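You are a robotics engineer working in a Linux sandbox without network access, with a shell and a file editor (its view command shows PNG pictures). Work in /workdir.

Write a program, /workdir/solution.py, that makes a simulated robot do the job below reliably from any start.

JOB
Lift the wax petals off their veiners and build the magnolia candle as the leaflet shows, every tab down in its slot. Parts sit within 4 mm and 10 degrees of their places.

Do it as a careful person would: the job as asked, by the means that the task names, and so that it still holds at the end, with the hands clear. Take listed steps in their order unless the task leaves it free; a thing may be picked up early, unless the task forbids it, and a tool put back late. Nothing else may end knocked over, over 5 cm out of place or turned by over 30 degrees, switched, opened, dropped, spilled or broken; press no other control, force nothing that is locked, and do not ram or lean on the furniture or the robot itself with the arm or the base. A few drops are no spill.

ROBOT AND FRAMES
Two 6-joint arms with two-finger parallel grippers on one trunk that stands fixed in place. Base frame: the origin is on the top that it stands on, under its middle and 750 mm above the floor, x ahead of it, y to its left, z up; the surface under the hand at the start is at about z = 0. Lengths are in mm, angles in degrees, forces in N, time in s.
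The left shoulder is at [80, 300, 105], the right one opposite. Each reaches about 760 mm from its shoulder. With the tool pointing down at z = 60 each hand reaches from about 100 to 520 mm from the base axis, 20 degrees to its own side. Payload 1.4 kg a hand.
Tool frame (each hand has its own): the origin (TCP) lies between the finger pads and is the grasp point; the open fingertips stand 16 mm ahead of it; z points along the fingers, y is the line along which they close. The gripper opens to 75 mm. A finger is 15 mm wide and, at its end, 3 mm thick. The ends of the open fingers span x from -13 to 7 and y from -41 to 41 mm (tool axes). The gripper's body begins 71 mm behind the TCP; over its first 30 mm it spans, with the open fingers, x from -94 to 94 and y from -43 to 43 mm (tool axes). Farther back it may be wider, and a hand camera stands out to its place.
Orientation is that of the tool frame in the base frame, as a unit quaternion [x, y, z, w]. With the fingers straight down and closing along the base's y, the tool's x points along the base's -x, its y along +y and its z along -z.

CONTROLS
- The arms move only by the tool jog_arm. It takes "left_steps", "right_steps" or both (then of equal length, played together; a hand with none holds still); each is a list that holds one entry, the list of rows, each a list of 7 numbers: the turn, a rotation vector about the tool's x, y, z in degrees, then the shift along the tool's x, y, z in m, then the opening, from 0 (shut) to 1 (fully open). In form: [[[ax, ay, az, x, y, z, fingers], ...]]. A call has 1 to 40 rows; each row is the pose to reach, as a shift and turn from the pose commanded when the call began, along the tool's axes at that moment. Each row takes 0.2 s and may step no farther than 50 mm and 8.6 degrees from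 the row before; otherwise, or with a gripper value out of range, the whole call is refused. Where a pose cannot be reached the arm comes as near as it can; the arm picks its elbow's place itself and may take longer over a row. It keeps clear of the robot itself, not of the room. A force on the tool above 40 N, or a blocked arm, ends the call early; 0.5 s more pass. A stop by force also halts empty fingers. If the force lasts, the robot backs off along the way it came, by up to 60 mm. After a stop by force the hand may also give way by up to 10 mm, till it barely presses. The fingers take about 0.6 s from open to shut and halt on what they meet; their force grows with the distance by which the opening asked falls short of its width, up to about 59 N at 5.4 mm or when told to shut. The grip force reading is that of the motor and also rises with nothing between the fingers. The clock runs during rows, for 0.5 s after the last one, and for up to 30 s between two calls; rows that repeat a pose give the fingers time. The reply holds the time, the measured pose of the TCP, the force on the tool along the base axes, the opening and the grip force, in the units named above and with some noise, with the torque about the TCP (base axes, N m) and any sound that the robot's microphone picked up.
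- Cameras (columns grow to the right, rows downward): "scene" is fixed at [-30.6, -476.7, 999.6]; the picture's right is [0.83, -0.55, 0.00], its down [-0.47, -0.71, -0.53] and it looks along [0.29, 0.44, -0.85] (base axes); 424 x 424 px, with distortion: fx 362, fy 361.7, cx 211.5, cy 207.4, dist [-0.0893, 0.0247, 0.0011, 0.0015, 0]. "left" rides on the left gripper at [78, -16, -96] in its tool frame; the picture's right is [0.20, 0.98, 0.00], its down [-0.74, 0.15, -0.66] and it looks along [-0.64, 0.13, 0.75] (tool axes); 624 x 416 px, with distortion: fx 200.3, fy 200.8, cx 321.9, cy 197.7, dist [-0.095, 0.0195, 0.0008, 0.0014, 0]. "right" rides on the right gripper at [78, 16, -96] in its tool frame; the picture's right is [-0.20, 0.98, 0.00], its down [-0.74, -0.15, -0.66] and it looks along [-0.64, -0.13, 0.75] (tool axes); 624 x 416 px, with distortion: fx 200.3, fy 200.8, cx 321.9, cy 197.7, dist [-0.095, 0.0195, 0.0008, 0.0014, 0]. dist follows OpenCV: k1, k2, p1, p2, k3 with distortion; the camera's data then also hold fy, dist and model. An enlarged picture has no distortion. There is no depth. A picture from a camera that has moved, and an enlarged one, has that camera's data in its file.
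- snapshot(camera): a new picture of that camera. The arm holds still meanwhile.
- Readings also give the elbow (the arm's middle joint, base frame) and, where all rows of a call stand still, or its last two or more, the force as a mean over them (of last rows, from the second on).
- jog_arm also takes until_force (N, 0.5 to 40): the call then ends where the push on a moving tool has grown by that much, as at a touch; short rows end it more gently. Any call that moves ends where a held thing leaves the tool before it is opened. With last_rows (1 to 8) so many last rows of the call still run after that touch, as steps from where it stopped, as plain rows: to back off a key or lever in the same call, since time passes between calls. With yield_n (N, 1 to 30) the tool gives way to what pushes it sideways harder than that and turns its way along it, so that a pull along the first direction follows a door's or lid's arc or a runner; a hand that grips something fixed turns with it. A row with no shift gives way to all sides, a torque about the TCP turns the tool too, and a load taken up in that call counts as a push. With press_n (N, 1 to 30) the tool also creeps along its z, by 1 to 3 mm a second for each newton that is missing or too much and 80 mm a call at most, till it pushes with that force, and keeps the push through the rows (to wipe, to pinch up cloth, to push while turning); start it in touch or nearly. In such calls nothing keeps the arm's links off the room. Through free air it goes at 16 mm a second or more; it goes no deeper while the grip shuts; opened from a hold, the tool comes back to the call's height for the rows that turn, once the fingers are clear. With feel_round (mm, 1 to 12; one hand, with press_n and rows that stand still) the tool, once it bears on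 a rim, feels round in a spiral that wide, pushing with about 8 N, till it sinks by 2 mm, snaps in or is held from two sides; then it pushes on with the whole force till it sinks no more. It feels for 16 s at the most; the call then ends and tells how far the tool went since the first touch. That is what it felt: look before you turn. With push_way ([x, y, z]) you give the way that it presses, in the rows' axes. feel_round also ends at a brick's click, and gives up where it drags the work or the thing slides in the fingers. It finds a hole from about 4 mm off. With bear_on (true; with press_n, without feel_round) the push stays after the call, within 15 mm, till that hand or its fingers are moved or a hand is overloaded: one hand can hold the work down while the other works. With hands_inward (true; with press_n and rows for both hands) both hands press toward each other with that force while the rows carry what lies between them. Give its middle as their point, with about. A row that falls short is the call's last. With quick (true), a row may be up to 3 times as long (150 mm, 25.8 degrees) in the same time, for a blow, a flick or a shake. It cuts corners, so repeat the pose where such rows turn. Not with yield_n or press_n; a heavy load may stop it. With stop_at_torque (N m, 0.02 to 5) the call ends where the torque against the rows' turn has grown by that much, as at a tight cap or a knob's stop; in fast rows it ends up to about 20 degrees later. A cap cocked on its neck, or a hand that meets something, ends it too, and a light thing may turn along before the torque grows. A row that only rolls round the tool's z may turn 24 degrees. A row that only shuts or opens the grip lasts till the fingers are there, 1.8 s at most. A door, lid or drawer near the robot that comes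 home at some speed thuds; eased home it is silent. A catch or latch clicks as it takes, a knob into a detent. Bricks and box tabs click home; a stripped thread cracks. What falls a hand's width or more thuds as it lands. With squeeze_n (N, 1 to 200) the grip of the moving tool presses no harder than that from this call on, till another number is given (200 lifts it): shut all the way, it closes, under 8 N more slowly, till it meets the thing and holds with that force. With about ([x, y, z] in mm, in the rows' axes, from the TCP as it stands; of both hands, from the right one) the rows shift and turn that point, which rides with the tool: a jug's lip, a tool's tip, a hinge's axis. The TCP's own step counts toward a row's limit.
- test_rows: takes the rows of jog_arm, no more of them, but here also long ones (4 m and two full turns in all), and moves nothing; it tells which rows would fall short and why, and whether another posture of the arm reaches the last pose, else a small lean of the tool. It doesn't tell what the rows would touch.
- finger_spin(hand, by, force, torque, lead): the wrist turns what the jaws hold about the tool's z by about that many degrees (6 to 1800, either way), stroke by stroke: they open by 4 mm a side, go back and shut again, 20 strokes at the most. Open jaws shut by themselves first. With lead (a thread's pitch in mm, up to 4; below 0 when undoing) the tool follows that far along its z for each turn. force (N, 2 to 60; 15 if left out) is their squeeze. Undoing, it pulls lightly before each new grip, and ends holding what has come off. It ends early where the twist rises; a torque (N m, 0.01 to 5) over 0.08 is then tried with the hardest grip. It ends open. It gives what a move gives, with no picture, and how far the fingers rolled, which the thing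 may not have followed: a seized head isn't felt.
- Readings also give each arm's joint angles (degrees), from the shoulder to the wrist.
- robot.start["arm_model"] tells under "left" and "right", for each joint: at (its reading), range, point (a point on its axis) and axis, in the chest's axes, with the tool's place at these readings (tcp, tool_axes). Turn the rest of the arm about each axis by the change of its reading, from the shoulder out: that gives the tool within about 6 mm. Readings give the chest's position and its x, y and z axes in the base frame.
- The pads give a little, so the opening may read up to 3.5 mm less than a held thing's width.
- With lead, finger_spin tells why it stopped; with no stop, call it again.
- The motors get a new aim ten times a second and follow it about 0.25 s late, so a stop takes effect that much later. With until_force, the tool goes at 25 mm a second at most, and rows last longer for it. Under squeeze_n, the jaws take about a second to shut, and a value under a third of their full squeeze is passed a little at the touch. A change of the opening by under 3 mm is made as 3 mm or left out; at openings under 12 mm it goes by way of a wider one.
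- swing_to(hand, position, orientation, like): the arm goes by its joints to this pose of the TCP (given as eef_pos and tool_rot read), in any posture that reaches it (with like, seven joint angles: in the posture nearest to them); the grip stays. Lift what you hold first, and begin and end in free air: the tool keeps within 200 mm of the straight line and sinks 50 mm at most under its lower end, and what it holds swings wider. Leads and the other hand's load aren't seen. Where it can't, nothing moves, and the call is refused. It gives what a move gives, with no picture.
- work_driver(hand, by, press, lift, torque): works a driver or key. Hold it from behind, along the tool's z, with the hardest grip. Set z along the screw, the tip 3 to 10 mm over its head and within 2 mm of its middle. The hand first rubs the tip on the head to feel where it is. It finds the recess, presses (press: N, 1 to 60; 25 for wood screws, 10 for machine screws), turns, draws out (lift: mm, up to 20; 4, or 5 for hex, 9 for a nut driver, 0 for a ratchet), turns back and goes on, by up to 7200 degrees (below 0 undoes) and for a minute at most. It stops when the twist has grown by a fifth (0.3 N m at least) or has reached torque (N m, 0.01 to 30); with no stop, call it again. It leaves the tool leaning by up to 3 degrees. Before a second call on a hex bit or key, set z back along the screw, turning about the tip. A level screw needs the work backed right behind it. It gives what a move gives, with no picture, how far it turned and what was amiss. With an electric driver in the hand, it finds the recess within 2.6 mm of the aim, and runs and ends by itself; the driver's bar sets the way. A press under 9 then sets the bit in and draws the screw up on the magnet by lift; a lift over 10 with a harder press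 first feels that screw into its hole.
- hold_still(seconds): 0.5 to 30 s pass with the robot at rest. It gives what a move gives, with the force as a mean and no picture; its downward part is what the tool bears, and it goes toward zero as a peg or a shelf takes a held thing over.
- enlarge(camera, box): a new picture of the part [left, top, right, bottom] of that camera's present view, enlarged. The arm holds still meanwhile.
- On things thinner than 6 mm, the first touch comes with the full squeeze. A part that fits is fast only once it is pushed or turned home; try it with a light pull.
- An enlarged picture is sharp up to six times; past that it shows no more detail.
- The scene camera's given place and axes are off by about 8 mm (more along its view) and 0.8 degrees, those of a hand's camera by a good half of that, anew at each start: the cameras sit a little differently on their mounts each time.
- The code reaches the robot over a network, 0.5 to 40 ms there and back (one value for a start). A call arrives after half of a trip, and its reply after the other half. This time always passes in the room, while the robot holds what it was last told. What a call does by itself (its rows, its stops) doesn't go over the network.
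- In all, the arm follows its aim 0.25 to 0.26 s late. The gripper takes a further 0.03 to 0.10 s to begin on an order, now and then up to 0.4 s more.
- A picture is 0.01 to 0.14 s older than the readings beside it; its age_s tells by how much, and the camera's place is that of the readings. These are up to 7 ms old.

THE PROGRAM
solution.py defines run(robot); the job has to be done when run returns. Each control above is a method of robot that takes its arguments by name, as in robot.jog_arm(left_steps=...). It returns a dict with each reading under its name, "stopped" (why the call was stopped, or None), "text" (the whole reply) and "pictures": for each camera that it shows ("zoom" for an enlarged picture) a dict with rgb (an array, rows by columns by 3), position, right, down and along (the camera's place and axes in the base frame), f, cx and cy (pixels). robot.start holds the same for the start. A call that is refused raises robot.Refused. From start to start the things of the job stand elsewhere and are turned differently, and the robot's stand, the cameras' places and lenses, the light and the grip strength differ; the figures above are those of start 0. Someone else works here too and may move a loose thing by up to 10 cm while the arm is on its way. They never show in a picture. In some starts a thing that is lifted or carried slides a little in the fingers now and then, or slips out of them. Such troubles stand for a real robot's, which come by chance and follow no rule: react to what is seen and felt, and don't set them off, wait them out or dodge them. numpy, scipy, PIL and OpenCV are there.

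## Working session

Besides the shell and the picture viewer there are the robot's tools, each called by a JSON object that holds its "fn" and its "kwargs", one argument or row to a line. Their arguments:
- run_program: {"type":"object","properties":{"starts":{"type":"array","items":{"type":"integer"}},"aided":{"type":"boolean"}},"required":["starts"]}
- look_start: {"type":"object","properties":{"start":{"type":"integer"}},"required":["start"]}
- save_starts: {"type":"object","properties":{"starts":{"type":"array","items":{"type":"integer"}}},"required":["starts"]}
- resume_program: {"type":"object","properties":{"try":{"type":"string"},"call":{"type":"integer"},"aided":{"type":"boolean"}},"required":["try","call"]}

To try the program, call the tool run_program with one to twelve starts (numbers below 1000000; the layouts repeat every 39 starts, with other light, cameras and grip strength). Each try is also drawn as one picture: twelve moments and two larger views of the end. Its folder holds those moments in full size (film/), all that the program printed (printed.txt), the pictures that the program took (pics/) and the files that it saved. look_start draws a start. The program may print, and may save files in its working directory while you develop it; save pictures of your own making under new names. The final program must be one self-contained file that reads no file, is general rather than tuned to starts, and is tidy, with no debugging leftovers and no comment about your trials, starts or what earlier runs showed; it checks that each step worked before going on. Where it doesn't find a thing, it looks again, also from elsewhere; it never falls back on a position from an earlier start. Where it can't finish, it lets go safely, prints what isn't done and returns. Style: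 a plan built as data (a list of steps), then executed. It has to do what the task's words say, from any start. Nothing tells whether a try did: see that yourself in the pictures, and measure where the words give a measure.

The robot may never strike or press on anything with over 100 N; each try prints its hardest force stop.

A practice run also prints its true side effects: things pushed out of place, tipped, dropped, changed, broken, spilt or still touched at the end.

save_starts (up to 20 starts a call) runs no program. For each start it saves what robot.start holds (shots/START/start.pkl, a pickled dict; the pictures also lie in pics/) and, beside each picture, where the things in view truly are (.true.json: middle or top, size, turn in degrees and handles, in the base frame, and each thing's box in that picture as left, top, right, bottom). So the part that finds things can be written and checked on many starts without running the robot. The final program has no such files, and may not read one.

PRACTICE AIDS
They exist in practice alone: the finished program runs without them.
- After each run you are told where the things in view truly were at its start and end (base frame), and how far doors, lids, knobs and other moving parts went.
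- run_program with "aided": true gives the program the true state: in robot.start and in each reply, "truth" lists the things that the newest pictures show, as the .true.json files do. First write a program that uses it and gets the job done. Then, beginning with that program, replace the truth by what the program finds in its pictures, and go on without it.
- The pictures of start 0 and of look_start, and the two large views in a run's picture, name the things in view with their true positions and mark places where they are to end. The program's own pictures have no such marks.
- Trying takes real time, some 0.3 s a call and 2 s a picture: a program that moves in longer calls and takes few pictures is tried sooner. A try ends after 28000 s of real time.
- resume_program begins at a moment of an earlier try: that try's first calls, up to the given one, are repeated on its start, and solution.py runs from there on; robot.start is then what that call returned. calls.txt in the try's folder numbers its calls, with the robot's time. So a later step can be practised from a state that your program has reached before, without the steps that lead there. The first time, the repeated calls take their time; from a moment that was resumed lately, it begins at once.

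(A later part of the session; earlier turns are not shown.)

```bash
cd /workdir && cat parts/c_room.py parts/d_shapes.py
```

```text
# ---------------------------------------------------------------- room

# A finger's cross-sections in the tool frame: z, x of its back and front, y of its inner and outer face.
FINGER = np.array([[15.2, -4.75, 5.7, 0.15, 2.8], [13.7, -6.06, 6.75, 0.09, 3.0], [4, -14.9, 6.7, 0.07, 4.8],
                   [-3, -20.9, 6.7, 0.24, 6.06], [-10, -27.3, 6.5, 0.73, 7.35], [-20, -36.3, 6.7, 1.33, 10.8],
                   [-32, -47.2, 6.7, 2.06, 15.95], [-42, -71, 6.7, 2, 21], [-50, -92, 6.7, 2, 25],
                   [-68, -94, 6.7, 2, 27]])
CELL, CORNER, CELLS = 4.0, np.array([-160.0, -900.0]), (240, 450)
CELL_CENTRES = np.float32(CORNER + CELL * (grid(*map(np.arange, CELLS)) + 0.5)).reshape(*CELLS, 2)
LEVELS = (1.0, 9, 17, 25, 33, 41, 49, 60, 75, 100)
TALL = 1000.0


def finger_points(opening):
    points = []
    for z, back, front, _, thickness in FINGER[:7]:
        across = np.linspace(back, front, int((front - back) / 10) + 2)
        outer = opening / 2 + thickness
        points += [grid(across, [-outer, outer], [z]), grid(across[[0, -1]], [-opening / 2, opening / 2], [z])]
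    return np.concatenate(points)


def palm_points(side, opening):
    outer = opening / 2 + 26
    return np.concatenate([
        grid([-71, -45, -20, 6], np.linspace(-outer, outer, 2), [-42]),
        grid([-94], np.linspace(-outer, outer, 6), [-50, -72]),
        grid([-50, 10], np.linspace(-outer, outer, 5), [-70]),
        grid([-75, -15], [-25, 25], [-110, -150]),
        grid([84], [-16 * side - 12, -16 * side + 12], [-92]),
        grid([68, 101], [-16 * side - 12, -16 * side + 12], [-108]),
        grid([20, 45], [-10 * side], [-115])])


def arm_points(side, q):
    """Points round the elbow, the wrist and the wrist's motor."""
    elbow, wrist, _ = chain(side, q)
    R = rot("z", q[..., 0]) @ rot("y", q[..., 1:4].sum(-1) - 180)
    ring = grid([-35, 35], [-35, 35], [0])
    return np.concatenate([elbow[..., None, :] + ring, wrist[..., None, :] + ring,
                           apply(pose(R, wrist), grid([100], [-28, 28], [-35, 70]))], -2)


def cells(points):
    index = ((points[..., :2] - CORNER) * (1 / CELL)).astype(int)
    return np.clip(index[..., 0], 0, CELLS[0] - 1), np.clip(index[..., 1], 0, CELLS[1] - 1)


def disc(point, radius):
    x, y = CELL_CENTRES[:, :1, 0] - point[0], CELL_CENTRES[:1, :, 1] - point[1]
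    return x ** 2 + y ** 2 < radius ** 2


def widened(heights, mm):
    size = 2 * round(mm / CELL) + 1
    return cv2.dilate(heights, cv2.getStructuringElement(cv2.MORPH_ELLIPSE, (size, size)))


class Room:
    """Heights of what stands on the table: a place is free from where bare table shows through it."""

    def __init__(self):
        x, y = np.moveaxis(CELL_CENTRES, -1, 0)
        # Only the air between and above the hands' home places is taken as free unseen.
        self.unseen = np.where((abs(y) < 430) & (x < 560), np.maximum(95, 1.5 * (x - 440)), TALL).astype(np.float32)
        self.seen = np.full(CELLS, TALL, np.float32)

    def carve(self, picture, bare):
        for level in LEVELS:
            index = np.nonzero(self.seen > level)
            points = np.c_[CELL_CENTRES[index], np.full(len(index[0]), level)]
            free = picture.lookup(bare, points) > 0
            self.seen[index[0][free], index[1][free]] = level if level > LEVELS[0] else 0

    def heights(self):
        heights = np.minimum(self.seen, self.unseen)
        for foot, radius, height in (((60, 300), 50, 160), ((60, -300), 50, 160), ((0, 0), 40, TALL)):
            heights[disc(foot, radius)] = height
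        return heights


class Obstacles:
    """A height map made ready for checking one arm's postures against it."""

    def __init__(self, arm, heights):
        self.arm, self.heights = arm, heights
        self.tight, self.medium, self.wide = (widened(heights, mm) for mm in (4, 8, 20))
        self.walls = np.where(disc((60, 300 * arm.side), 100), 0, self.medium)

    @staticmethod
    def above(heights, points):
        return (points[..., 2] - heights[cells(points)]).min(-1)

    def hand_room(self, q, opening, finger_map, palm_map):
        arm = self.arm
        T = arm.tool(q)
        palm = np.minimum(self.above(palm_map, apply(T, palm_points(arm.side, opening))),
                          self.above(self.walls, arm_points(arm.side, q + arm.offsets)) - 35)
        return self.above(finger_map, apply(T, finger_points(opening))), palm

    def in_transit(self, q, opening, load=None, narrow=False):
        """Air under the lowest point of the hand and its load, with a wide berth as a rule."""
        heights = self.tight if narrow else self.wide
        air = np.minimum(*self.hand_room(q, opening, heights, heights))
        if load is None:
            return air
        return np.minimum(air, self.above(heights, apply(self.arm.tool(q), load)))

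    def lifted(self, q, height, load=None):
        """Postures that take the hand straight up from q, leaning outward about its lowest point where they must."""
        arm, path = self.arm, []
        T, leans = arm.tool(q), np.arange(0, 50, 1.5)
        points = apply(T, [[0, 0, FINGER[0, 0]]] if load is None else load)
        pivot = points[points[:, 2].argmin()]
        swung = pose(rot("z", q[0]) @ rot("y", -leans) @ rot("z", -q[0]), pivot) @ pose(at=-pivot) @ T
        for rise in np.linspace(0, height, int(height / 20) + 2)[1:] if height > 0 else []:
            options = arm.solve(raised(swung, rise))
            fits = margin(options) > min(2.0, margin(q))
            if not fits.any():
                break
            path.append(options[fits.argmax()])
        return path

    def route(self, goal, opening, load=None):
        """Waypoints from the present posture to goal: up, across and down, as low as is safe."""
        arm = self.arm
        points = np.concatenate([finger_points(opening), palm_points(arm.side, opening)]
                                + ([] if load is None else [load]))
        lowest = [apply(arm.tool(q), points)[:, 2].min() for q in (arm.q, goal)]
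        for narrow, folded, level in itertools.product((False, True), (False, True), (0, 45, 70, 95, 120, 150, 190)):
            up, down = (self.lifted(q, level - low, load) for q, low in zip((arm.q, goal), lowest))
            across = [([arm.q] + up)[-1], ([goal] + down)[-1]]
            if folded:
                across[1:1] = [np.r_[q[0], -8, 75, 80, 0, q[5]] for q in across]
            path = np.concatenate([np.linspace(a, b, int(arm.steps(a, b, 12, 4)) + 2)
                                   for a, b in zip(across, across[1:])])
            air = self.in_transit(path, opening, load, narrow)
            leaving = narrow * min(8, (air > 12).argmax())
            if air[leaving:].min() > 12:
                return up + across[1:-1] + down[::-1] + [goal]
        raise Setback(f"no free way for the {arm.name} arm")

    def viewpoints(self, target, distances, opening, load=None):
        """Safe postures that show the target clear of the hand, and the camera's place in each."""
        arm = self.arm
        yaw, lean, side = grid(np.arange(-180, 180, 20), np.arange(-10, 60, 12), np.arange(-48, 49, 12)).T
        bearing = np.degrees(np.arctan2(target[1] - 300 * arm.side, target[0] - 60))
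        R = rot("z", bearing) @ rot("y", -lean) @ rot("x", side) @ DOWN @ rot("z", yaw)
        sights = unit(np.array([[0, -0.3, 1], [-0.4, -0.4, 1], [0.4, -0.4, 1], [0, -0.6, 1]]))
        spots = apply(arm.mount, np.concatenate([d * sights for d in distances]))
        q = arm.solve(pose(R[:, None], target - spots @ R.transpose(0, 2, 1)).reshape(-1, 4, 4))
        q = q[(margin(q) > 4) & (abs(q[:, 0]) < 110)]
        q = q[self.in_transit(q, opening, load) > 20]
        return q, (arm.tool(q) @ arm.mount)[:, :3, 3]


# ---------------------------------------------------------------- shapes

class Mesh:
    """Closed tubes, each given as a stack of rings. Its tint is the colour mix in which it stands out."""

    def __init__(self, tubes, tint=(0, 0, 0), roughness=0.12):
        self.tint, self.roughness, faces, first = np.array(tint, float), roughness, [], 0
        self.vertices = np.concatenate([rings.reshape(-1, 3) for rings in tubes])
        for rings in tubes:
            index = first + np.arange(rings[..., 0].size).reshape(rings.shape[:2])
            turned, j = np.roll(index, -1, 1), np.arange(rings.shape[1] // 2 - 1)
            walls = np.stack([index[:-1], turned[:-1], turned[1:], index[1:]], -1).reshape(-1, 4)
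            cap = np.c_[j, j + 1, -2 - j, -1 - j]
            quads = np.r_[walls, index[0][cap][:, ::-1], index[-1][cap]]
            triangles = np.r_[quads[:, :3], quads[:, [0, 2, 3]]]
            outward = np.linalg.det(self.vertices[triangles]).sum() > 0
            faces.append(triangles if outward else triangles[:, ::-1])
            first += index.size
        self.faces = np.concatenate(faces)
        a, b, c = self.vertices[self.faces.T]
        self.normals = np.cross(b - a, c - a)
        self.levels = (self.normals * a).sum(1)
        self.edges = np.stack([self.faces, np.roll(self.faces, -1, 1)], -1).reshape(-1, 2)
        pairs = np.lexsort(np.sort(self.edges, 1).T).reshape(-1, 2)
        self.neighbours = np.zeros(len(self.edges), int)
        self.neighbours[pairs] = pairs[:, ::-1] // 3

    def facing(self, eye):
        return self.normals @ eye > self.levels

    def outline(self, eye):
        """Points of the outline seen from eye, its directions there, and the tint of each."""
        front = self.facing(eye)
        start, end = self.vertices[self.edges[np.repeat(front, 3) & ~front[self.neighbours]].T]
        seen_length = np.cumsum(norm(np.cross(end - start, unit(start - eye))))
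        share = np.interp(np.arange(0.7, seen_length[-1], OUTLINE_STEP), np.r_[0, seen_length],
                          np.arange(len(start) + 1))
        k = share.astype(int)
        way = (end - start)[k]
        return start[k] + (share - k)[:, None] * way, unit(way), np.tile(self.tint, (len(k), 1))


def round_rings(profile, sides=24):
    circle = rot("z", np.arange(sides) * 360 / sides)[:, :, 0]
    return np.array([radius * circle + height * UP for radius, height in profile])


def box_rings(sections):
    """Rings from sections given as x from, x to, y from, y to, z."""
    return np.array([[[a, c, z], [b, c, z], [b, d, z], [a, d, z]] for a, b, c, d, z in sections], float)


OUTLINE_STEP = 1.5
BLADE_KNOTS = np.array([0, .07, .15, .25, .35, .45, .55, .65, .75, .83, .9, .95, .985, 1])
BLADE_RINGS = np.r_[0, .035, .07, .11, np.arange(.15, .86, .05), .88, .91, .935, .955, .972, .985, .995]


def blade_rings(length, leans, root, half_widths, cups, across=9):
    """A blade that rises from its root along z and leans toward x, its rims cupped inward."""
    along = np.linspace(0, 1, 201)
    lean = np.radians(CubicSpline(np.linspace(0, 1, len(leans)), leans)(along))
    heading = np.c_[np.sin(lean), 0 * lean, np.cos(lean)]
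    spine = [root[0], 0, root[1]] + (np.cumsum(heading, 0) - (heading + heading[0]) / 2) * length / 200
    pick = np.round(BLADE_RINGS * 200).astype(int)
    inward = np.cross(heading[pick], [0, 1, 0])[:, None]
    width, cup = (CubicSpline(-np.sqrt(1 - BLADE_KNOTS), np.r_[values, 0])(-np.sqrt(1 - BLADE_RINGS))[:, None, None]
                  for values in (half_widths, cups))
    v = np.linspace(-1, 1, across)[:, None]
    middle = spine[pick, None] + inward * cup * v ** 2 + width * v * [0, 1, 0]
    return np.concatenate([middle + 1.45 * inward, (middle - 1.45 * inward)[:, ::-1]], 1)


def tab_rings(length, half_thickness, half_width):
    x, y = half_thickness, half_width
    return box_rings([(-x, x, 1 - y, y - 1, -length), (-x, x, -y, y, 2 - length),
                      (-x, x, -y, y, -length / 2), (-x, x, -y, y, 0)])


@dataclass(eq=False, repr=False)
class Kind:
    """A sort of part. Its origin is at the top of its tab, and z points up when it is seated."""
    name: str
    body: np.ndarray
    tab: np.ndarray
    tint: tuple
    rest_tilt: float            # how it tilts about y when it rests on the table
    other_attitudes: list       # (tilt, roll) in which it may be found as well
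    roughness: float = 0.12     # how far its real outline strays from this model

    def __post_init__(self):
        self.mesh = Mesh([self.body, self.tab], self.tint, self.roughness)
        self.crown = Mesh([self.body], self.tint, self.roughness)
        self.whole = [(self.mesh, np.eye(4))]
        self.middle = (self.body.max((0, 1)) + self.body.min((0, 1))) / 2
        self.inner = (self.body[:, ::3] + self.body.mean(1, keepdims=True)).reshape(-1, 3) / 2
        self.foot = self.tab[0].mean(0)
        rings = np.concatenate([np.linspace(a, b, int(norm(b - a).max() / 4) + 1, endpoint=False)
                                for a, b in zip(self.body, self.body[1:])] + [self.body[-1:]])
        self.skin = np.r_[rings, (rings + np.roll(rings, 1, 1)) / 2].reshape(-1, 3)
        R = rot("y", self.rest_tilt)
        self.usual_height = R[2] @ self.middle - (self.mesh.vertices @ R[2]).min()


WHITE = Kind("white petal", blade_rings(
    length=69.76, leans=(31.23, 64.03, 66.33, 46.54), root=(-0.8, -1.27),
    half_widths=(3.17, 10.23, 15.3, 20.57, 24.58, 27.13, 28.14, 27.78, 25.75, 22.61, 18.19, 13.35, 7.33),
    cups=(-0.1, 0.52, 1.52, 2.57, 4.69, 7.1, 7.65, 6.87, 6.56, 5.46, 3.41, 1.55, 0.31)),
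    tab_rings(13.54, 1.83, 5.0), (1, -0.8, 0), 39.4, [(2, 0), (20, 0), (55, 0), (30, -30), (30, 30)])
PINK = Kind("pink petal", blade_rings(
    length=59.82, leans=(13.23, 38.2, 43.88, 27.68), root=(-1.28, -2.84),
    half_widths=(5.21, 5.41, 7.56, 11.36, 15.21, 18.3, 19.97, 19.94, 18.48, 16.15, 12.91, 9.47, 5.13),
    cups=(-1.15, -0.06, 0.1, 0.01, 0.82, 2.85, 3.92, 3.24, 3.32, 3.03, 1.8, 0.68, 0.16)),
    tab_rings(12.6, 1.77, 5.0), (0.7, -1, 0.4), 59.8, [(2, 0), (40, 0), (75, 0), (50, -30), (50, 30)])
HEART = Kind("heart", round_rings([(9.47, 0), (10.94, 5.87), (10.94, 25.05), (6.47, 31.1)]),
             round_rings([(4.9, -12.9), (5.9, -11.9), (5.9, 0)]), (0.8, 0, -0.8), 0, [(90, 0)], roughness=0.3)

OUTER_SLOTS = [pose(rot("z", a), rot("z", a) @ [32, 0, 28]) for a in range(36, 360, 72)]
INNER_SLOTS = [pose(rot("z", a), rot("z", a) @ [18, 0, 36]) for a in range(0, 360, 72)]
CENTRE_HOLE = pose(at=(0, 0, 36))
SLOT_HALF_SIZE, CHAMFER = np.array([2.22, 5.32, 0]), 1.22


class FlowerBase(Mesh):
    """The base, known by the mouths of its slots and the rims of its lower tier and its dish."""

    def __init__(self):
        super().__init__([round_rings([(62, 0), (62, 12), (40, 13), (39, 27), (24, 27), (23, 35)])])
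        mouth = [(n, u) for n in ([1, 0, 0], [-1, 0, 0]) for u in (-.7, -.35, 0, .35, .7)]
        mouth += [(n, u) for n in ([0, 1, 0], [0, -1, 0]) for u in (-.4, .4)]
        normals = np.array([n for n, _ in mouth], float)
        points = SLOT_HALF_SIZE * (normals + np.cross(UP, normals) * [[u] for _, u in mouth]) - CHAMFER * UP
        slots = np.array(OUTER_SLOTS + INNER_SLOTS)
        self.mouths = apply(slots, points).reshape(-1, 3)
        self.mouth_normals = (normals @ slots[:, :3, :3].transpose(0, 2, 1)).reshape(-1, 3)

    def outline(self, eye):
        sight, out = unit(eye - self.mouths), rot("z", np.arange(0, 360, 4))[:, :, 0]
        clear = ((UP - self.mouth_normals) * sight).sum(1) > 0.42
        edges = [(self.mouths, self.mouth_normals, clear, (0, -0.6, 0))]
        for radius, height, fillet, tint in ((40.12, 28, 1.3, (0, 1, -1)), (62, 14, 2.2, (-1, 1.5, -1))):
            centres = out * (radius - fillet) + (height - fillet) * UP
            sight = unit(eye - centres)
            lean = (sight * out).sum(1, keepdims=True)
            sign = 1 if radius < 50 else -1
            edges.append((centres + fillet * unit(out * sight[:, 2:] - lean * UP), out, lean[:, 0] < -0.05,
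                          sign * np.array(tint)))
        edges.append((out * 40.12 + 14 * UP, out, out @ eye - 40.12 > 0.1 * norm(eye), (0, 1, -1)))
        return (np.concatenate([points[seen] for points, _, seen, _ in edges]),
                np.concatenate([np.cross(UP, normals[seen]) for _, normals, seen, _ in edges]),
                np.concatenate([np.tile(tint, (seen.sum(), 1)) for _, _, seen, tint in edges]))


BASE = FlowerBase()


def finger_mesh(width, sections=FINGER):
    rings = np.array([[[a, c, z], [b - 0.7, c, z], [b, c + 0.7, z], [b, d - 0.7, z], [b - 0.7, d, z], [a, d, z]]
                      for z, a, b, c, d in sections]) + [0, width / 2, 0]
    return Mesh([rings, rings * [1, -1, 1]], (0, -1, 0))
```

```bash
cd /workdir && cat parts/e_vision.py
```

```text
# ---------------------------------------------------------------- vision

@dataclass
class Estimate:
    """A pose, the covariance of a twist in its own frame, and the share of its outline that was found."""
    pose: np.ndarray
    cov: np.ndarray
    score: float = 0.0

    def loosened(self, degrees, mm, about=(0, 0, 0)):
        """The same, less sure by turns and shifts along the base axes about a point of the body."""
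        carry = adjoint(pose(self.pose[:3, :3].T, about))
        return Estimate(self.pose, self.cov + carry @ spread(degrees, mm) @ carry.T, self.score)


def guess(T, degrees, mm, about=(0, 0, 0)):
    return Estimate(T, np.zeros((6, 6))).loosened(degrees, mm, about)


def sample(image, uv, interpolation=cv2.INTER_LINEAR):
    flat = uv.reshape(-1, 2).astype(np.float32)
    padded = np.resize(flat, (len(flat) // 1000 + 1, 1000, 2))
    values = cv2.remap(image, padded, None, interpolation)
    return values.reshape((-1,) + image.shape[2:])[:len(flat)].reshape(uv.shape[:-1] + image.shape[2:])


class Picture:
    """A picture from a hand's camera; it is placed by that arm's present calibration."""

    def __init__(self, arm, data):
        self.arm, self.q, self.width, self.rgb = arm, arm.q, arm.width, data.get("rgb")
        self.focal = np.array([data["f"], data.get("fy", data["f"])])
        self.centre = np.array([data["cx"], data["cy"]])
        self.distortion = np.array(data.get("dist", np.zeros(5)), float)
        self.size = np.array(self.rgb.shape[1::-1])

    @property
    def camera(self):
        return self.arm.tool(self.q) @ self.arm.mount

    def pixels(self, local):
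        """Where points in the camera's frame show in the picture."""
        flat = local[..., :2] / np.maximum(local[..., 2:], 1.0)
        if self.distortion.any():
            r2 = np.minimum((flat ** 2).sum(-1, keepdims=True), 6)
            flat = flat * (1 + self.distortion[0] * r2 + self.distortion[1] * r2 ** 2)
        return flat * self.focal + self.centre

    def project(self, points):
        return self.pixels(apply(inv(self.camera), points))

    def inside(self, uv, border=0):
        return ((uv >= border) & (uv <= self.size - 1 - border)).all(-1)

    def lookup(self, image, points):
        return sample(image, self.project(points), cv2.INTER_NEAREST)

    def at_height(self, uv, height):
        """The points at a given height that show at these pixels."""
        flat = ((np.reshape(uv, (-1, 1, 2)) - self.centre) / self.focal)
        flat = cv2.undistortPoints(flat, np.eye(3), self.distortion)[:, 0]
        camera = self.camera
        rays = np.c_[flat, np.ones(len(flat))] @ camera[:3, :3].T
        return camera[:3, 3] + rays * (height - camera[2, 3]) / np.minimum(rays[:, 2:], -1e-3)

    def hand(self):
        return finger_mesh(self.width), self.arm.tool(self.q)

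    def depths(self, bodies, behind=None):
        """Distance to the nearest of the (mesh, pose) pairs at each pixel."""
        image, corners, view = np.full(self.size[::-1], 1e4, np.float32), [np.zeros((0, 3, 3))], inv(self.camera)
        for mesh, T in bodies:
            corners.append(apply(view @ T, mesh.vertices)[mesh.faces[mesh.facing(inv(view @ T)[:3, 3])]])
        corners = np.concatenate(corners)
        uv = self.pixels(corners)
        shown = (corners[..., 2].min(1) > 10) & (uv.max(1) > 0).all(1) & (uv.min(1) < self.size).all(1)
        depth, uv = corners[shown, :, 2].mean(1), np.round(uv[shown] * 16).astype(np.int32)
        for k in np.argsort(-depth):
            cv2.fillConvexPoly(image, uv[k], float(depth[k]), cv2.LINE_8, 4)
        return image if behind is None else np.minimum(image, behind)


def find_edges(picture, uv, normals, tints, reach):
    """Offset in pixels along each normal to the best edge within reach, and that edge's contrast."""
    step = max(0.5, reach / 14)
    offsets = step * np.arange(-int(reach / step) - 4, int(reach / step) + 5)
    line = uv[:, None] + offsets[:, None] * normals[:, None]
    aside = (normals[:, None, ::-1] * [1, -1]) * max(1.0, step)
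    colours = sum(sample(picture.rgb, line + k * aside) * picture.arm.balance for k in (-1, 0, 1)) / 3
    light = colours.mean(2)
    profile = (colours * tints[:, None]).sum(2) / (0.6 * light + 0.4 * light.mean(1, keepdims=True) + 20)
    fall = -gaussian_filter1d(profile, max(0.8 / step, 0.8), axis=1, order=1) * max(2 / step, 2)
    k = (fall * np.exp(-0.35 * (offsets / reach) ** 2))[:, 3:-3].argmax(1) + 3
    before, peak, after = (fall[np.arange(len(k)), k + i] for i in (-1, 0, 1))
    between = np.clip(0.5 * (before - after) / np.minimum(before - 2 * peak + after, -1e-9), -1, 1)
    return offsets[k] + step * between, peak * (peak >= np.maximum(before, after))


def visible_outline(picture, body, T, cover):
    """The outline of a body (meshes with poses) at pose T, without what it hides itself or cover hides."""
    view = inv(picture.camera) @ T
    parts = []
    for mesh, P in body:
        points, ways, tints = mesh.outline(inv(view @ P)[:3, 3])
        parts.append((apply(P, points), ways @ P[:3, :3].T, tints, np.full(len(points), mesh is BASE)))
    points, ways, tints, engraved = map(np.concatenate, zip(*parts))
    uv, normals, depth = outline_in_picture(picture, view, points, ways)
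    own = picture.depths([(mesh, T @ P) for mesh, P in body if mesh is not BASE])
    beyond = sample(own, uv + 2.5 * normals, cv2.INTER_NEAREST)
    outer = np.where(engraved, beyond > depth, beyond > depth + 15)
    seen = picture.inside(uv, 4) & (sample(cover, uv, cv2.INTER_NEAREST) > depth - 2)
    return points[outer & seen], ways[outer & seen], tints[outer & seen], outer.sum()


def outline_in_picture(picture, view, points, ways):
    local = apply(view, points)
    uv = picture.pixels(local)
    way = unit(picture.pixels(local + 0.1 * ways @ view[:3, :3].T) - uv)
    return uv, way[:, ::-1] * [-1, 1], local[:, 2]


def cover_of(picture, others=()):
    """Depths of the fingers and of other bodies, a little widened."""
    return cv2.erode(picture.depths([picture.hand(), *others]), np.ones((11, 11), np.uint8))


def track(picture, body, prior, cover, reaches=(4, 2.5, 1.5, 0.8, 0.6)):
    """Fits a body's outline to the edges in an enlarged picture, searching within each reach (mm) in turn."""
    T, prior_weight = prior.pose, np.linalg.inv(prior.cov)
    for turn, reach in enumerate(reaches):
        if turn % 2 == 0:
            points, ways, tints, whole = visible_outline(picture, body, T, cover)
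            if len(points) < 12:
                return Estimate(prior.pose, prior.cov)
        view = inv(picture.camera) @ T
        uv, normals, depth = outline_in_picture(picture, view, points, ways)
        scale = picture.focal[0] / depth
        offsets, contrast = find_edges(picture, uv, normals, tints, max(reach * np.median(scale), 2))
        gradient = np.c_[normals, -(normals * (uv - picture.centre)).sum(1) / picture.focal[0]] @ view[:3, :3]
        J, gaps, step = np.c_[np.cross(points, gradient), gradient], offsets / scale, np.zeros(6)
        trust, noise = np.clip(contrast / 0.04 - 0.5, 0, 1), max(reach / 4, body[0][0].roughness, 0.4 / np.median(scale))
        for _ in range(5):
            agreement = trust / (1 + ((gaps - J @ step) / noise) ** 2)
            weighted = J.T * agreement / (3 * noise) ** 2
            information = weighted @ J + prior_weight
            step = np.linalg.solve(information, weighted @ gaps + prior_weight @ to_twist(inv(T) @ prior.pose))
        T = T @ from_twist(step)
    found = trust * np.exp(-0.5 * ((gaps - J @ step) / (2 * noise)) ** 2)
    return Estimate(T, np.linalg.inv(information), found.sum() / max(len(points), 0.4 * whole))
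```

```bash
cd /workdir && cat parts/f_finding.py parts/g_planning.py
```

```text
# ---------------------------------------------------------------- finding things

TABLE_COLOUR = np.array([0.85, 1, 0.85], np.float32)
BASE_BODY = [(BASE, np.eye(4))]
BASE_MIDDLE = np.array([0, 0, 30.0])


def white_balance(picture):
    """Gains that give the green table its usual colour in this camera."""
    colours = picture.rgb.reshape(-1, 3) + np.float32(1)
    ratios = colours / colours[:, 1:2]
    green = (ratios[:, 0] < 0.94) & (ratios[:, 2] < 0.96) & (colours[:, 1] > 50)
    return TABLE_COLOUR / np.median(ratios[green], 0) if green.mean() > 0.03 else picture.arm.balance


def chroma(picture, blur=0.7):
    """Log ratios of red and blue to green, zero on the table, and the brightness of green."""
    colours = cv2.GaussianBlur(picture.rgb * picture.arm.balance, (0, 0), blur)
    red, green, blue = np.moveaxis(np.log(colours / TABLE_COLOUR + 2), -1, 0)
    return red - green, blue - green, colours[..., 1]


def pixels_per_mm(picture, point):
    return picture.focal[0] / max(apply(inv(picture.camera), point)[2], 20)


def wide_view(arm):
    picture = Picture(arm, arm.robot.snapshot(camera=arm.name)["pictures"][arm.name])
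    arm.balance = white_balance(picture)
    return picture


def close_view(arm, points, border):
    """An enlarged picture of these points and of border mm round them."""
    lens, points = Picture(arm, arm.lens), np.reshape(points, (-1, 3))
    uv = np.clip(lens.project(points), 0, lens.size)
    half = np.ptp(uv, axis=0) / 2 + border * pixels_per_mm(lens, points.mean(0))
    half = np.clip((half / lens.size).max(), 0.085, 0.5) * lens.size
    corner = np.clip((uv.min(0) + uv.max(0)) / 2 - half, 0, lens.size - 2 * half)
    reply = arm.robot.enlarge(camera=arm.name, box=[int(v) for v in np.r_[corner, corner + 2 * half]])
    return Picture(arm, reply["pictures"]["zoom"])


def bare_table(picture):
    """Pixels that surely show the table; crumbs of wax on it don't count."""
    red, blue, green = chroma(picture, 1.2)
    bare = cv2.medianBlur(np.uint8((np.hypot(red, blue) < 0.1) & (green > 25) & (cover_of(picture) > 1000)), 5)
    crumb, doubt = (cv2.getStructuringElement(cv2.MORPH_ELLIPSE, (2 * round(mm * picture.focal[0]) + 1,) * 2)
                    for mm in (3.5 / picture.camera[2, 3], 0.007))
    return cv2.erode(cv2.morphologyEx(bare, cv2.MORPH_CLOSE, crumb), doubt)


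def match(picture, image, poses, probes, reach, step):
    """Slides each pose over the table to where its probes, (pixels, weights), score best in the image."""
    steps = np.arange(-reach, reach + 0.1, step)
    shifts, middle = grid(steps, steps, [0]), poses[:, :3, 3].mean(0)
    slide = (picture.project(middle + shifts) - picture.project(middle))[:, None]
    image = cv2.GaussianBlur(image.astype(np.float32), (0, 0), 0.6 * step * pixels_per_mm(picture, middle))
    scores = np.array([sample(image, uv + slide) @ weights for uv, weights in probes])
    return pose(at=shifts[scores.argmax(1)]) @ poses, scores.max(1)


def lime_spots(picture):
    """Places on the table where a patch of the base's colour and size shows, the likeliest first."""
    red, blue, green = chroma(picture)
    lime = cv2.morphologyEx(np.uint8((blue < -0.13) & (red < 0.12) & (green > 35)), cv2.MORPH_CLOSE, np.ones((5, 5)))
    spots = []
    for contour in cv2.findContours(lime, cv2.RETR_EXTERNAL, cv2.CHAIN_APPROX_NONE)[0]:
        if len(contour) > 30:
            rim = picture.at_height(cv2.convexHull(contour), 25)
            (x, y), radius = cv2.minEnclosingCircle(np.float32(rim[:, :2]))
            area = cv2.contourArea(np.float32(rim[:, :2]))
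            if 30 < radius < 62 and area > 1800 and 100 < x < 650 and abs(y) < 550:
                spots.append((abs(radius - 43) / 10 - area / (np.pi * radius ** 2) * 3, x, y))
    return [np.array([x, y, BASE_MIDDLE[2]]) for _, x, y in sorted(spots)]


def find_base(picture, spot):
    """The base's pose, as an arm that may not be calibrated yet sees it near the given spot."""
    ring = lambda radius, height, first: rot("z", np.arange(first, 360, 72))[:, :, 0] * radius + height * UP
    dark = np.concatenate([ring(32, 27, 36), ring(18, 35, 0), ring(0, 35, 0), ring(52, 14, 0), ring(52, 14, 36)])
    bright = np.concatenate([ring(32, 28, 0), ring(32, 28, 14), ring(32, 28, 58), ring(20, 36, 36), ring(11, 36, 0)])
    lime = (picture.rgb * picture.arm.balance) @ np.float32([0, 1, -1])
    lime = np.clip(lime / np.percentile(lime, 98), 0.3, 0.8)
    yaw, nearer = grid(np.arange(-36, 36, 6), np.arange(-0.12, 0.13, 0.06)).T
    poses = pose(rot("z", yaw), spot - BASE_MIDDLE + nearer[:, None] * (picture.camera[:3, 3] - spot))
    weights = np.r_[-np.ones(len(dark)), np.ones(len(bright))]
    probes = [(uv, weights) for uv in picture.project(apply(poses, np.r_[dark, bright]))]
    poses, scores = match(picture, lime, poses, probes, 40, 2.5)
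    cover = cover_of(picture)
    fits = [track(picture, BASE_BODY, guess(poses[k], 5, 15, BASE_MIDDLE), cover, (3, 2.5, 2, 1.5, 1, 0.6, 0.6))
            for k in np.argsort(-scores)[:3]]
    return max(fits, key=lambda fit: fit.score)


def find_fingers(picture):
    """Where the fingers really are in a picture of them."""
    body, cover = [(finger_mesh(picture.width, FINGER[:7]), np.eye(4))], picture.depths([])
    return track(picture, body, guess(picture.arm.tool(picture.q), 0.5, 3), cover, (5, 4, 3, 2, 1.2, 0.6, 0.6))


class Sighting:
    """A fit of the base or of the fingers, kept as the camera saw it."""

    def __init__(self, picture, fit, of_base):
        self.picture, self.seen, self.of_base = picture, inv(picture.camera) @ fit.pose, of_base
        cov = fit.loosened(0.25, 0.8).cov if of_base else fit.loosened(0.5, 0.1).cov
        self.whitening = np.linalg.cholesky(np.linalg.inv(cov)).T

    def error(self, base):
        picture = self.picture
        error = inv(picture.camera @ self.seen) @ (base if self.of_base else picture.arm.tool(picture.q))
        fifths = np.round(heading(error) / 72)
        error = self.whitening @ to_twist(error @ pose(rot("z", -72 * fifths)))
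        return error / (1 + error @ error / 40) ** 0.25


def calibrate(arms, sightings, base):
    """Fits the joints' offsets and the cameras' mounts to the sightings; returns the base's pose."""
    sizes = np.tile(np.r_[np.full(6, 2.0), np.radians([0.5] * 3), 3, 3, 8], len(arms))

    def placed(x):
        for arm, values in zip(arms, (x[3:] * sizes).reshape(-1, 12)):
            arm.offsets, arm.mount_error = values[:6], values[6:]
        return pose(rot("z", x[2]), [x[0], x[1], 0])

    def residuals(x):
        T = placed(x)
        return np.concatenate([x[3:]] + [sighting.error(T) for sighting in sightings])

    present = np.concatenate([np.r_[arm.offsets, arm.mount_error] for arm in arms]) / sizes
    return placed(least_squares(residuals, np.r_[base[:2, 3], heading(base), present], ftol=1e-4, max_nfev=25).x)


def colour_masks(picture):
    """Pixels of each kind's colour. A white petal may blush at its root and fade to cream at its tip."""
    red, blue, green = chroma(picture)
    lit = green > 55
    pink = lit & (red > 0.41) & (blue > 0.17)
    return {WHITE: (green > 85) & (red + blue > 0.36) & (blue > 0.07) & ~pink, PINK: pink,
            HEART: lit & (red > 0.22) & (blue < -0.42)}


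def likeness(picture, kind):
    """How well each pixel suits the kind, from 0 to 1."""
    red, blue, green = chroma(picture)
    if kind is HEART:
        return np.clip((red - blue - 0.55) / 0.3, 0, 1)
    if kind is PINK:
        return np.clip((red + blue - 0.3) / 0.3, 0, 1)
    pale = np.clip((red - 0.05) / 0.1, 0, 1) * np.clip((blue + 0.08) / 0.06, 0, 1) * np.clip((green - 65) / 30, 0, 1)
    rosy, bright = (red + blue - 0.33) / 0.04, (green / np.median(green) - 1.55) / 0.35
    return pale * (0.6 + 0.4 * np.clip(np.maximum(rosy, bright), 0, 1))


def colour_spots(picture):
    """(kind, place on the table) of every patch that may be a part."""
    spots = []
    for kind, mask in colour_masks(picture).items():
        room = cv2.distanceTransform(cv2.morphologyEx(np.uint8(mask), cv2.MORPH_CLOSE, np.ones((3, 3))), cv2.DIST_L2, 3)
        for _ in range(25):
            _, radius, _, uv = cv2.minMaxLoc(room)
            if radius < 1.9:
                break
            place = picture.at_height(uv, kind.usual_height)[0]
            scale = pixels_per_mm(picture, place)
            cv2.circle(room, uv, int(max(radius * 1.5, 30 * scale)), 0, -1)
            if 4 < radius / scale < 45 and -60 < place[0] < 720 and abs(place[1]) < 800:
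                spots.append((kind, place))
    return spots


def resting(kind, R, middle):
    """Poses with the given orientations that touch the table, their middles over the given place."""
    at = np.r_[middle[:2], 0] - R @ kind.middle
    at[..., 2] = -(kind.mesh.vertices @ R[..., 2, :, None]).min((-1, -2))
    return pose(R, at)


def refit(kind, start, pictures, covers, reaches):
    """Carries an estimate through the pictures in turn, allowing for the arm's error between them."""
    scores = []
    for picture, cover in zip(pictures, covers):
        prior = start.loosened(0.4, 1.2, kind.middle) if scores else start
        start = track(picture, kind.whole, prior, cover, reaches)
        scores.append(start.score)
    return Estimate(start.pose, start.cov, np.mean(scores))


def find_part(kind, place, pictures, others=(), reach=27):
    """The pose of a part of this kind near a place that fits the pictures best, as the last one sees it."""
    covers, first = [cover_of(picture, others) for picture in pictures], pictures[0]
    eye, image = first.camera[:3, 3], likeness(first, kind)
    best = Estimate(np.eye(4), np.eye(6))
    for attitudes, degrees, mm, enough in (([(kind.rest_tilt, 0)], 1.5, 2.5, 0.8), (kind.other_attitudes, 12, 6, 0)):
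        R = np.concatenate([rot("z", np.arange(0, 360, 15 if tilt or kind is not HEART else 360)) @ rot("x", roll)
                            @ rot("y", tilt) for tilt, roll in attitudes])
        poses = resting(kind, R, place)
        middles = apply(poses, kind.middle)
        poses[:, :2, 3] += np.outer((middles[:, 2] - place[2]) / (eye[2] - place[2]), eye[:2] - place[:2])
        probes = []
        for T in poses:
            points, ways, _ = kind.mesh.outline(apply(inv(T), eye))
            uv, normals, depth = outline_in_picture(first, inv(first.camera) @ T, points[::3], ways[::3])
            normals *= 2.2 * first.focal[0] / depth[:, None]
            probes.append((np.r_[uv - normals, uv + normals], np.repeat([1, -0.8], len(uv)) / (len(uv) + 20)))
        poses, scores = match(first, image, poses, probes, reach, 3)
        for _ in range(3 if enough else 9):
            T = poses[scores.argmax()]
            start = guess(T, [degrees, degrees, 12], [8, 8, mm], kind.middle)
            fit = refit(kind, start, pictures, covers, (5, 4, 3, 2, 1.2, 0.7, 0.7))
            fit.score *= np.clip(pictures[-1].lookup(likeness(pictures[-1], kind), apply(fit.pose, kind.inner)).mean() / 0.5, 0, 1)
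            best = fit if fit.score > best.score + (0 if enough else 0.02) else best
            scores[np.trace(poses[:, :3, :3] @ T[:3, :3].T, axis1=1, axis2=2) > 2.75] = -9
            if best.score > 0.8 or scores.max() < 0:
                break
        if best.score > enough:
            break
    return best


# ---------------------------------------------------------------- grasps and moves

FINGER_TIP = FINGER[0, 0]
SLOT_DEPTH = 11.7
SLOTS = {WHITE: OUTER_SLOTS, HEART: [CENTRE_HOLE], PINK: INNER_SLOTS}     # in the order of building
SPINS = {WHITE: np.eye(4)[None], PINK: np.eye(4)[None], HEART: pose(rot("z", np.arange(0, 360, 20)))}
TIP_AIR = 0.8       # left between the fingertips and the table


def seat_of(kind, slot):
    """The pose, on the base, of a part whose tab is down in that slot."""
    return SLOTS[kind][slot] @ pose(at=-kind.foot - SLOT_DEPTH * UP)


@dataclass(eq=False)
class Grasp:
    pose: np.ndarray    # the tool in the part's frame
    width: float        # of the part between the pads
    opening: float      # on the way in
    give: float         # how much higher it may be taken to spare the table
    cost: float
    for_slots: bool = True


def tool_at(point, R, depth):
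    return pose(R, point - R @ [0.5, 0, FINGER_TIP - depth])


def rim_grasps(kind, along, depth, leans, **sizes):
    """Across the blade by its two rims, with the camera over the tab or over the tip."""
    rim = kind.body[:, 8:10].mean(1)
    point = np.array([np.interp(along, BLADE_RINGS, rim[:, 0]), 0, np.interp(along, BLADE_RINGS, rim[:, 2])])
    return [Grasp(tool_at(point, rot("y", -lean) @ DOWN @ rot("z", spin), depth), cost=abs(lean) / 200, **sizes)
            for lean in leans for spin in (0, 180)]


def tab_grasps(kind, height):
    """By the tab, to draw a petal whose rims are hemmed in out into the open."""
    R = rot("y", kind.rest_tilt)
    point = height * UP
    depth = R[2] @ point - (kind.mesh.vertices @ R[2]).min() - TIP_AIR
    grasps = []
    for (lean, spin), roll in itertools.product([(0, 180), (-15, 180), (-30, 180), (-28, 0)], (-20, 0, 20)):
        level = rot("y", lean) @ DOWN @ rot("z", spin)
        corner = [6.7 if spin else -5.0, 0, FINGER_TIP]
        at = [depth * np.tan(np.radians(-lean - (0 if spin else 40))).clip(max=0), 0, -depth] - level @ corner
        at[2] += max(0, -depth - apply(pose(level, at), [-corner[0], 0, FINGER_TIP])[2])
        grasps.append(Grasp(pose(R.T @ rot("x", roll), point) @ pose(level, at), 10, 19, 5, 1.5 + abs(roll) / 80, False))
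    return grasps


GRASPS = {
    WHITE: rim_grasps(WHITE, 0.61, 7, range(-8, 50, 8), width=54.5, opening=66, give=3.5) + tab_grasps(WHITE, -2.5),
    PINK: rim_grasps(PINK, 0.75, 4, range(-8, 66, 6), width=38, opening=48, give=1.5) + tab_grasps(PINK, 0),
    HEART: [Grasp(tool_at(17 * UP, rot("y", lean) @ DOWN, 9), 21, 38, 4, abs(lean) / 40) for lean in range(-45, 50, 15)]}


def hand_distance(points, width):
    """Least distance from the hand to points in the tool frame; below zero if one is inside it."""
    x, y, z = np.moveaxis(points, -1, 0)
    back, front, inner, outer = (np.interp(-z, -FINGER[:, 0], column) for column in FINGER[:, 1:].T)
    y = abs(y) - width / 2
    finger = np.stack([np.maximum(0.76 * (back - x), x - front), np.maximum(inner - y, y - outer), z - FINGER_TIP], -1)
    palm = np.stack([abs(x) - 100, y - 30, z + 66], -1)
    return np.minimum(*(norm(np.maximum(d, 0)) + np.minimum(d.max(-1), 0) for d in (finger, palm))).min(-1)


def slot_clearances(kind, grip, width):
    """The hand's distance at a slot from the earlier layers, then from a part in each next slot round."""
    layers = list(SLOTS)[:list(SLOTS).index(kind)]
    below = [apply(seat_of(k, s), k.skin) for k in layers for s in range(len(SLOTS[k]))]
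    groups = [np.concatenate([BASE.vertices] + below)]
    groups += [apply(seat_of(kind, s), kind.skin) for s in range(1, len(SLOTS[kind]))]
    view = inv(seat_of(kind, 0) @ grip)
    return np.array([hand_distance(apply(view, points), width) for points in groups])


@functools.cache
def clearances_of(kind):
    return np.array([slot_clearances(kind, grasp.pose, grasp.width + 5) - 99 * (not grasp.for_slots)
                     for grasp in GRASPS[kind]])


def crowding(clearances, slot, taken):
    """Cost of working at a slot while those in the set taken are filled."""
    count = clearances.shape[-1]
    least = clearances[..., [0] + [(s - slot) % count for s in taken if s != slot]].min(-1)
    return np.where(least > 0.5, np.exp(-(least.clip(0.5) - 2) / 1.5), np.inf)


def above_table(T, grasp, floor=0.0):
    """How far the tool must be raised for its open fingertips to clear the table."""
    return np.maximum(floor + TIP_AIR - apply(T, finger_points(grasp.opening)[:16])[..., 2].min(-1), 0)


def posture_cost(obstacles, tools, opening, rise, on_table):
    """Cost of holding the tool at each pose and rise mm over it; infinite where it can't be done."""
    arm = obstacles.arm
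    q = arm.solve(tools)
    free = np.minimum(margin(q), margin(arm.solve(raised(tools, rise))))
    cost, can = np.full(free.shape, np.inf), free > 1.5
    reach = norm(tools[can][:, :2, 3] - [60, 300 * arm.side])
    total = np.exp(-(free[can] - 2) / 4) + np.maximum(reach - 430, 0) / 200
    fingers, palm = obstacles.hand_room(q[can], opening, obstacles.heights, obstacles.medium)
    total += 0.4 * np.maximum(8 - palm, 0) + np.where(palm < 3, 3, 0)
    if on_table:
        points = apply(tools[can], finger_points(opening))
        near = [obstacles.above(heights, points) for heights in (obstacles.tight, obstacles.medium)]
        total += sum(weight * np.clip(-air, 0, 15) for weight, air in zip((0.5, 0.12, 0.03), [fingers] + near))
    cost[can] = np.where(total < 25, total, np.inf)
    return cost


def table_cost(obstacles, kind, poses, grasp):
    """Cost of a grasp on a part at each pose, and the turn about its own axis that gives it."""
    tools = poses[:, None] @ SPINS[kind] @ grasp.pose
    lift = above_table(tools, grasp, np.minimum(apply(poses, kind.mesh.vertices)[..., 2].min(-1), 3)[:, None])
    cost = posture_cost(obstacles, raised(tools, lift), grasp.opening, 25, True)
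    cost += np.where(lift > grasp.give, np.inf, 0.5 * (lift / grasp.give) ** 2)
    return cost.min(1), cost.argmin(1)


def slot_cost(obstacles, kind, base, grasp):
    """Cost of a grasp at each slot, apart from crowding, and the turn that gives it."""
    seats = base @ np.array([seat_of(kind, s) for s in range(len(SLOTS[kind]))])
    cost = posture_cost(obstacles, seats[:, None] @ SPINS[kind] @ grasp.pose, grasp.width + 5, 32, False)
    return cost.min(1), cost.argmin(1)


class Planner:
    """Finds the cheapest chain of moves that fills a kind's slots. A part that can't go straight to a slot
    is set down on the table, or stood in another slot, and taken anew. A move costs 1 and more for its risks."""

    def __init__(self, kind, base, rests, table_maps, flower_maps):
        self.kind, self.base, self.rests = kind, base, rests
        self.table_maps, self.flower_maps = table_maps, flower_maps
        self.grasps, self.slots = GRASPS[kind], range(len(SLOTS[kind]))
        self.at_rest = np.array([[table_cost(m, kind, rests, g)[0] for g in self.grasps] for m in table_maps.values()])
        self.at_slot = np.array([[slot_cost(m, kind, base, g)[0] for g in self.grasps] for m in flower_maps.values()])
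        self.taking = 1 + np.array([grasp.cost for grasp in self.grasps])
        self.sets = [frozenset(c) for n in range(len(self.slots), -1, -1) for c in itertools.combinations(self.slots, n)]
        self.work = {taken: np.stack([self.at_slot[..., s] + crowding(clearances_of(kind), s, taken)
                                      for s in self.slots], -1) for taken in self.sets}
        self.to_finish = {taken: 0.0 if len(taken) == len(self.slots) else 200.0 for taken in self.sets}
        for taken in self.sets[1:] * 4:
            self.to_finish[taken] = min(self.to_finish[taken], self.adding(taken), self.restanding(taken)[0])

    def delivery(self, work, taken):
        """Cost of seating the held part in each slot and finishing from there."""
        return work + [np.inf if s in taken else self.to_finish[taken | {s}] for s in self.slots]

    def adding(self, taken):
        return (self.at_rest.min(-1) + self.taking + self.delivery(self.work[taken], taken).min(-1)).min()

    def restanding(self, taken):
        """(cost, slot, costs by arm and grasp) of the best move of a seated part to another slot."""
        options = [(np.inf, None, None)]
        for slot in taken:
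            work = self.work[taken - {slot}]
            onward = np.delete(self.delivery(work, taken - {slot}), slot, -1).min(-1, initial=np.inf)
            costs = work[..., slot] + self.taking + onward
            options.append((costs.min(), slot, costs))
        return min(options, key=lambda option: option[0])

    def values(self, taken):
        """Cost to finish with a part in each arm and grasp, and with a part on each resting place."""
        in_hand = self.delivery(self.work[taken], taken).min(-1)
        for _ in range(3):
            resting_value = (self.at_rest + (self.taking + in_hand)[..., None]).min((0, 1))
            in_hand = np.minimum(in_hand, (self.at_rest + resting_value).min(-1))
        return in_hand, resting_value

    def destination(self, arm, grasp, taken, missed):
        """(slot or None, pose) where the part should go that is held with this grasp and has missed those slots."""
        to_slots, slot_spins = slot_cost(self.flower_maps[arm], self.kind, self.base, grasp)
        clearances = slot_clearances(self.kind, grasp.pose, grasp.width + 5) - 99 * (not grasp.for_slots)
        to_slots = self.delivery(to_slots + [crowding(clearances, s, taken) + 0.7 * missed.count(s) ** 2
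                                             for s in self.slots], taken)
        to_rests, rest_spins = table_cost(self.table_maps[arm], self.kind, self.rests, grasp)
        to_rests += np.minimum(self.values(taken)[1], 400)
        if min(to_slots.min(), to_rests.min()) == np.inf:
            raise Setback(f"there is nowhere to put the {self.kind.name} as it is held")
        if to_slots.min() <= to_rests.min():
            slot = int(to_slots.argmin())
            return slot, self.base @ seat_of(self.kind, slot) @ SPINS[self.kind][slot_spins[slot]]
        rest = to_rests.argmin()
        return None, self.rests[rest] @ SPINS[self.kind][rest_spins[rest]]
```

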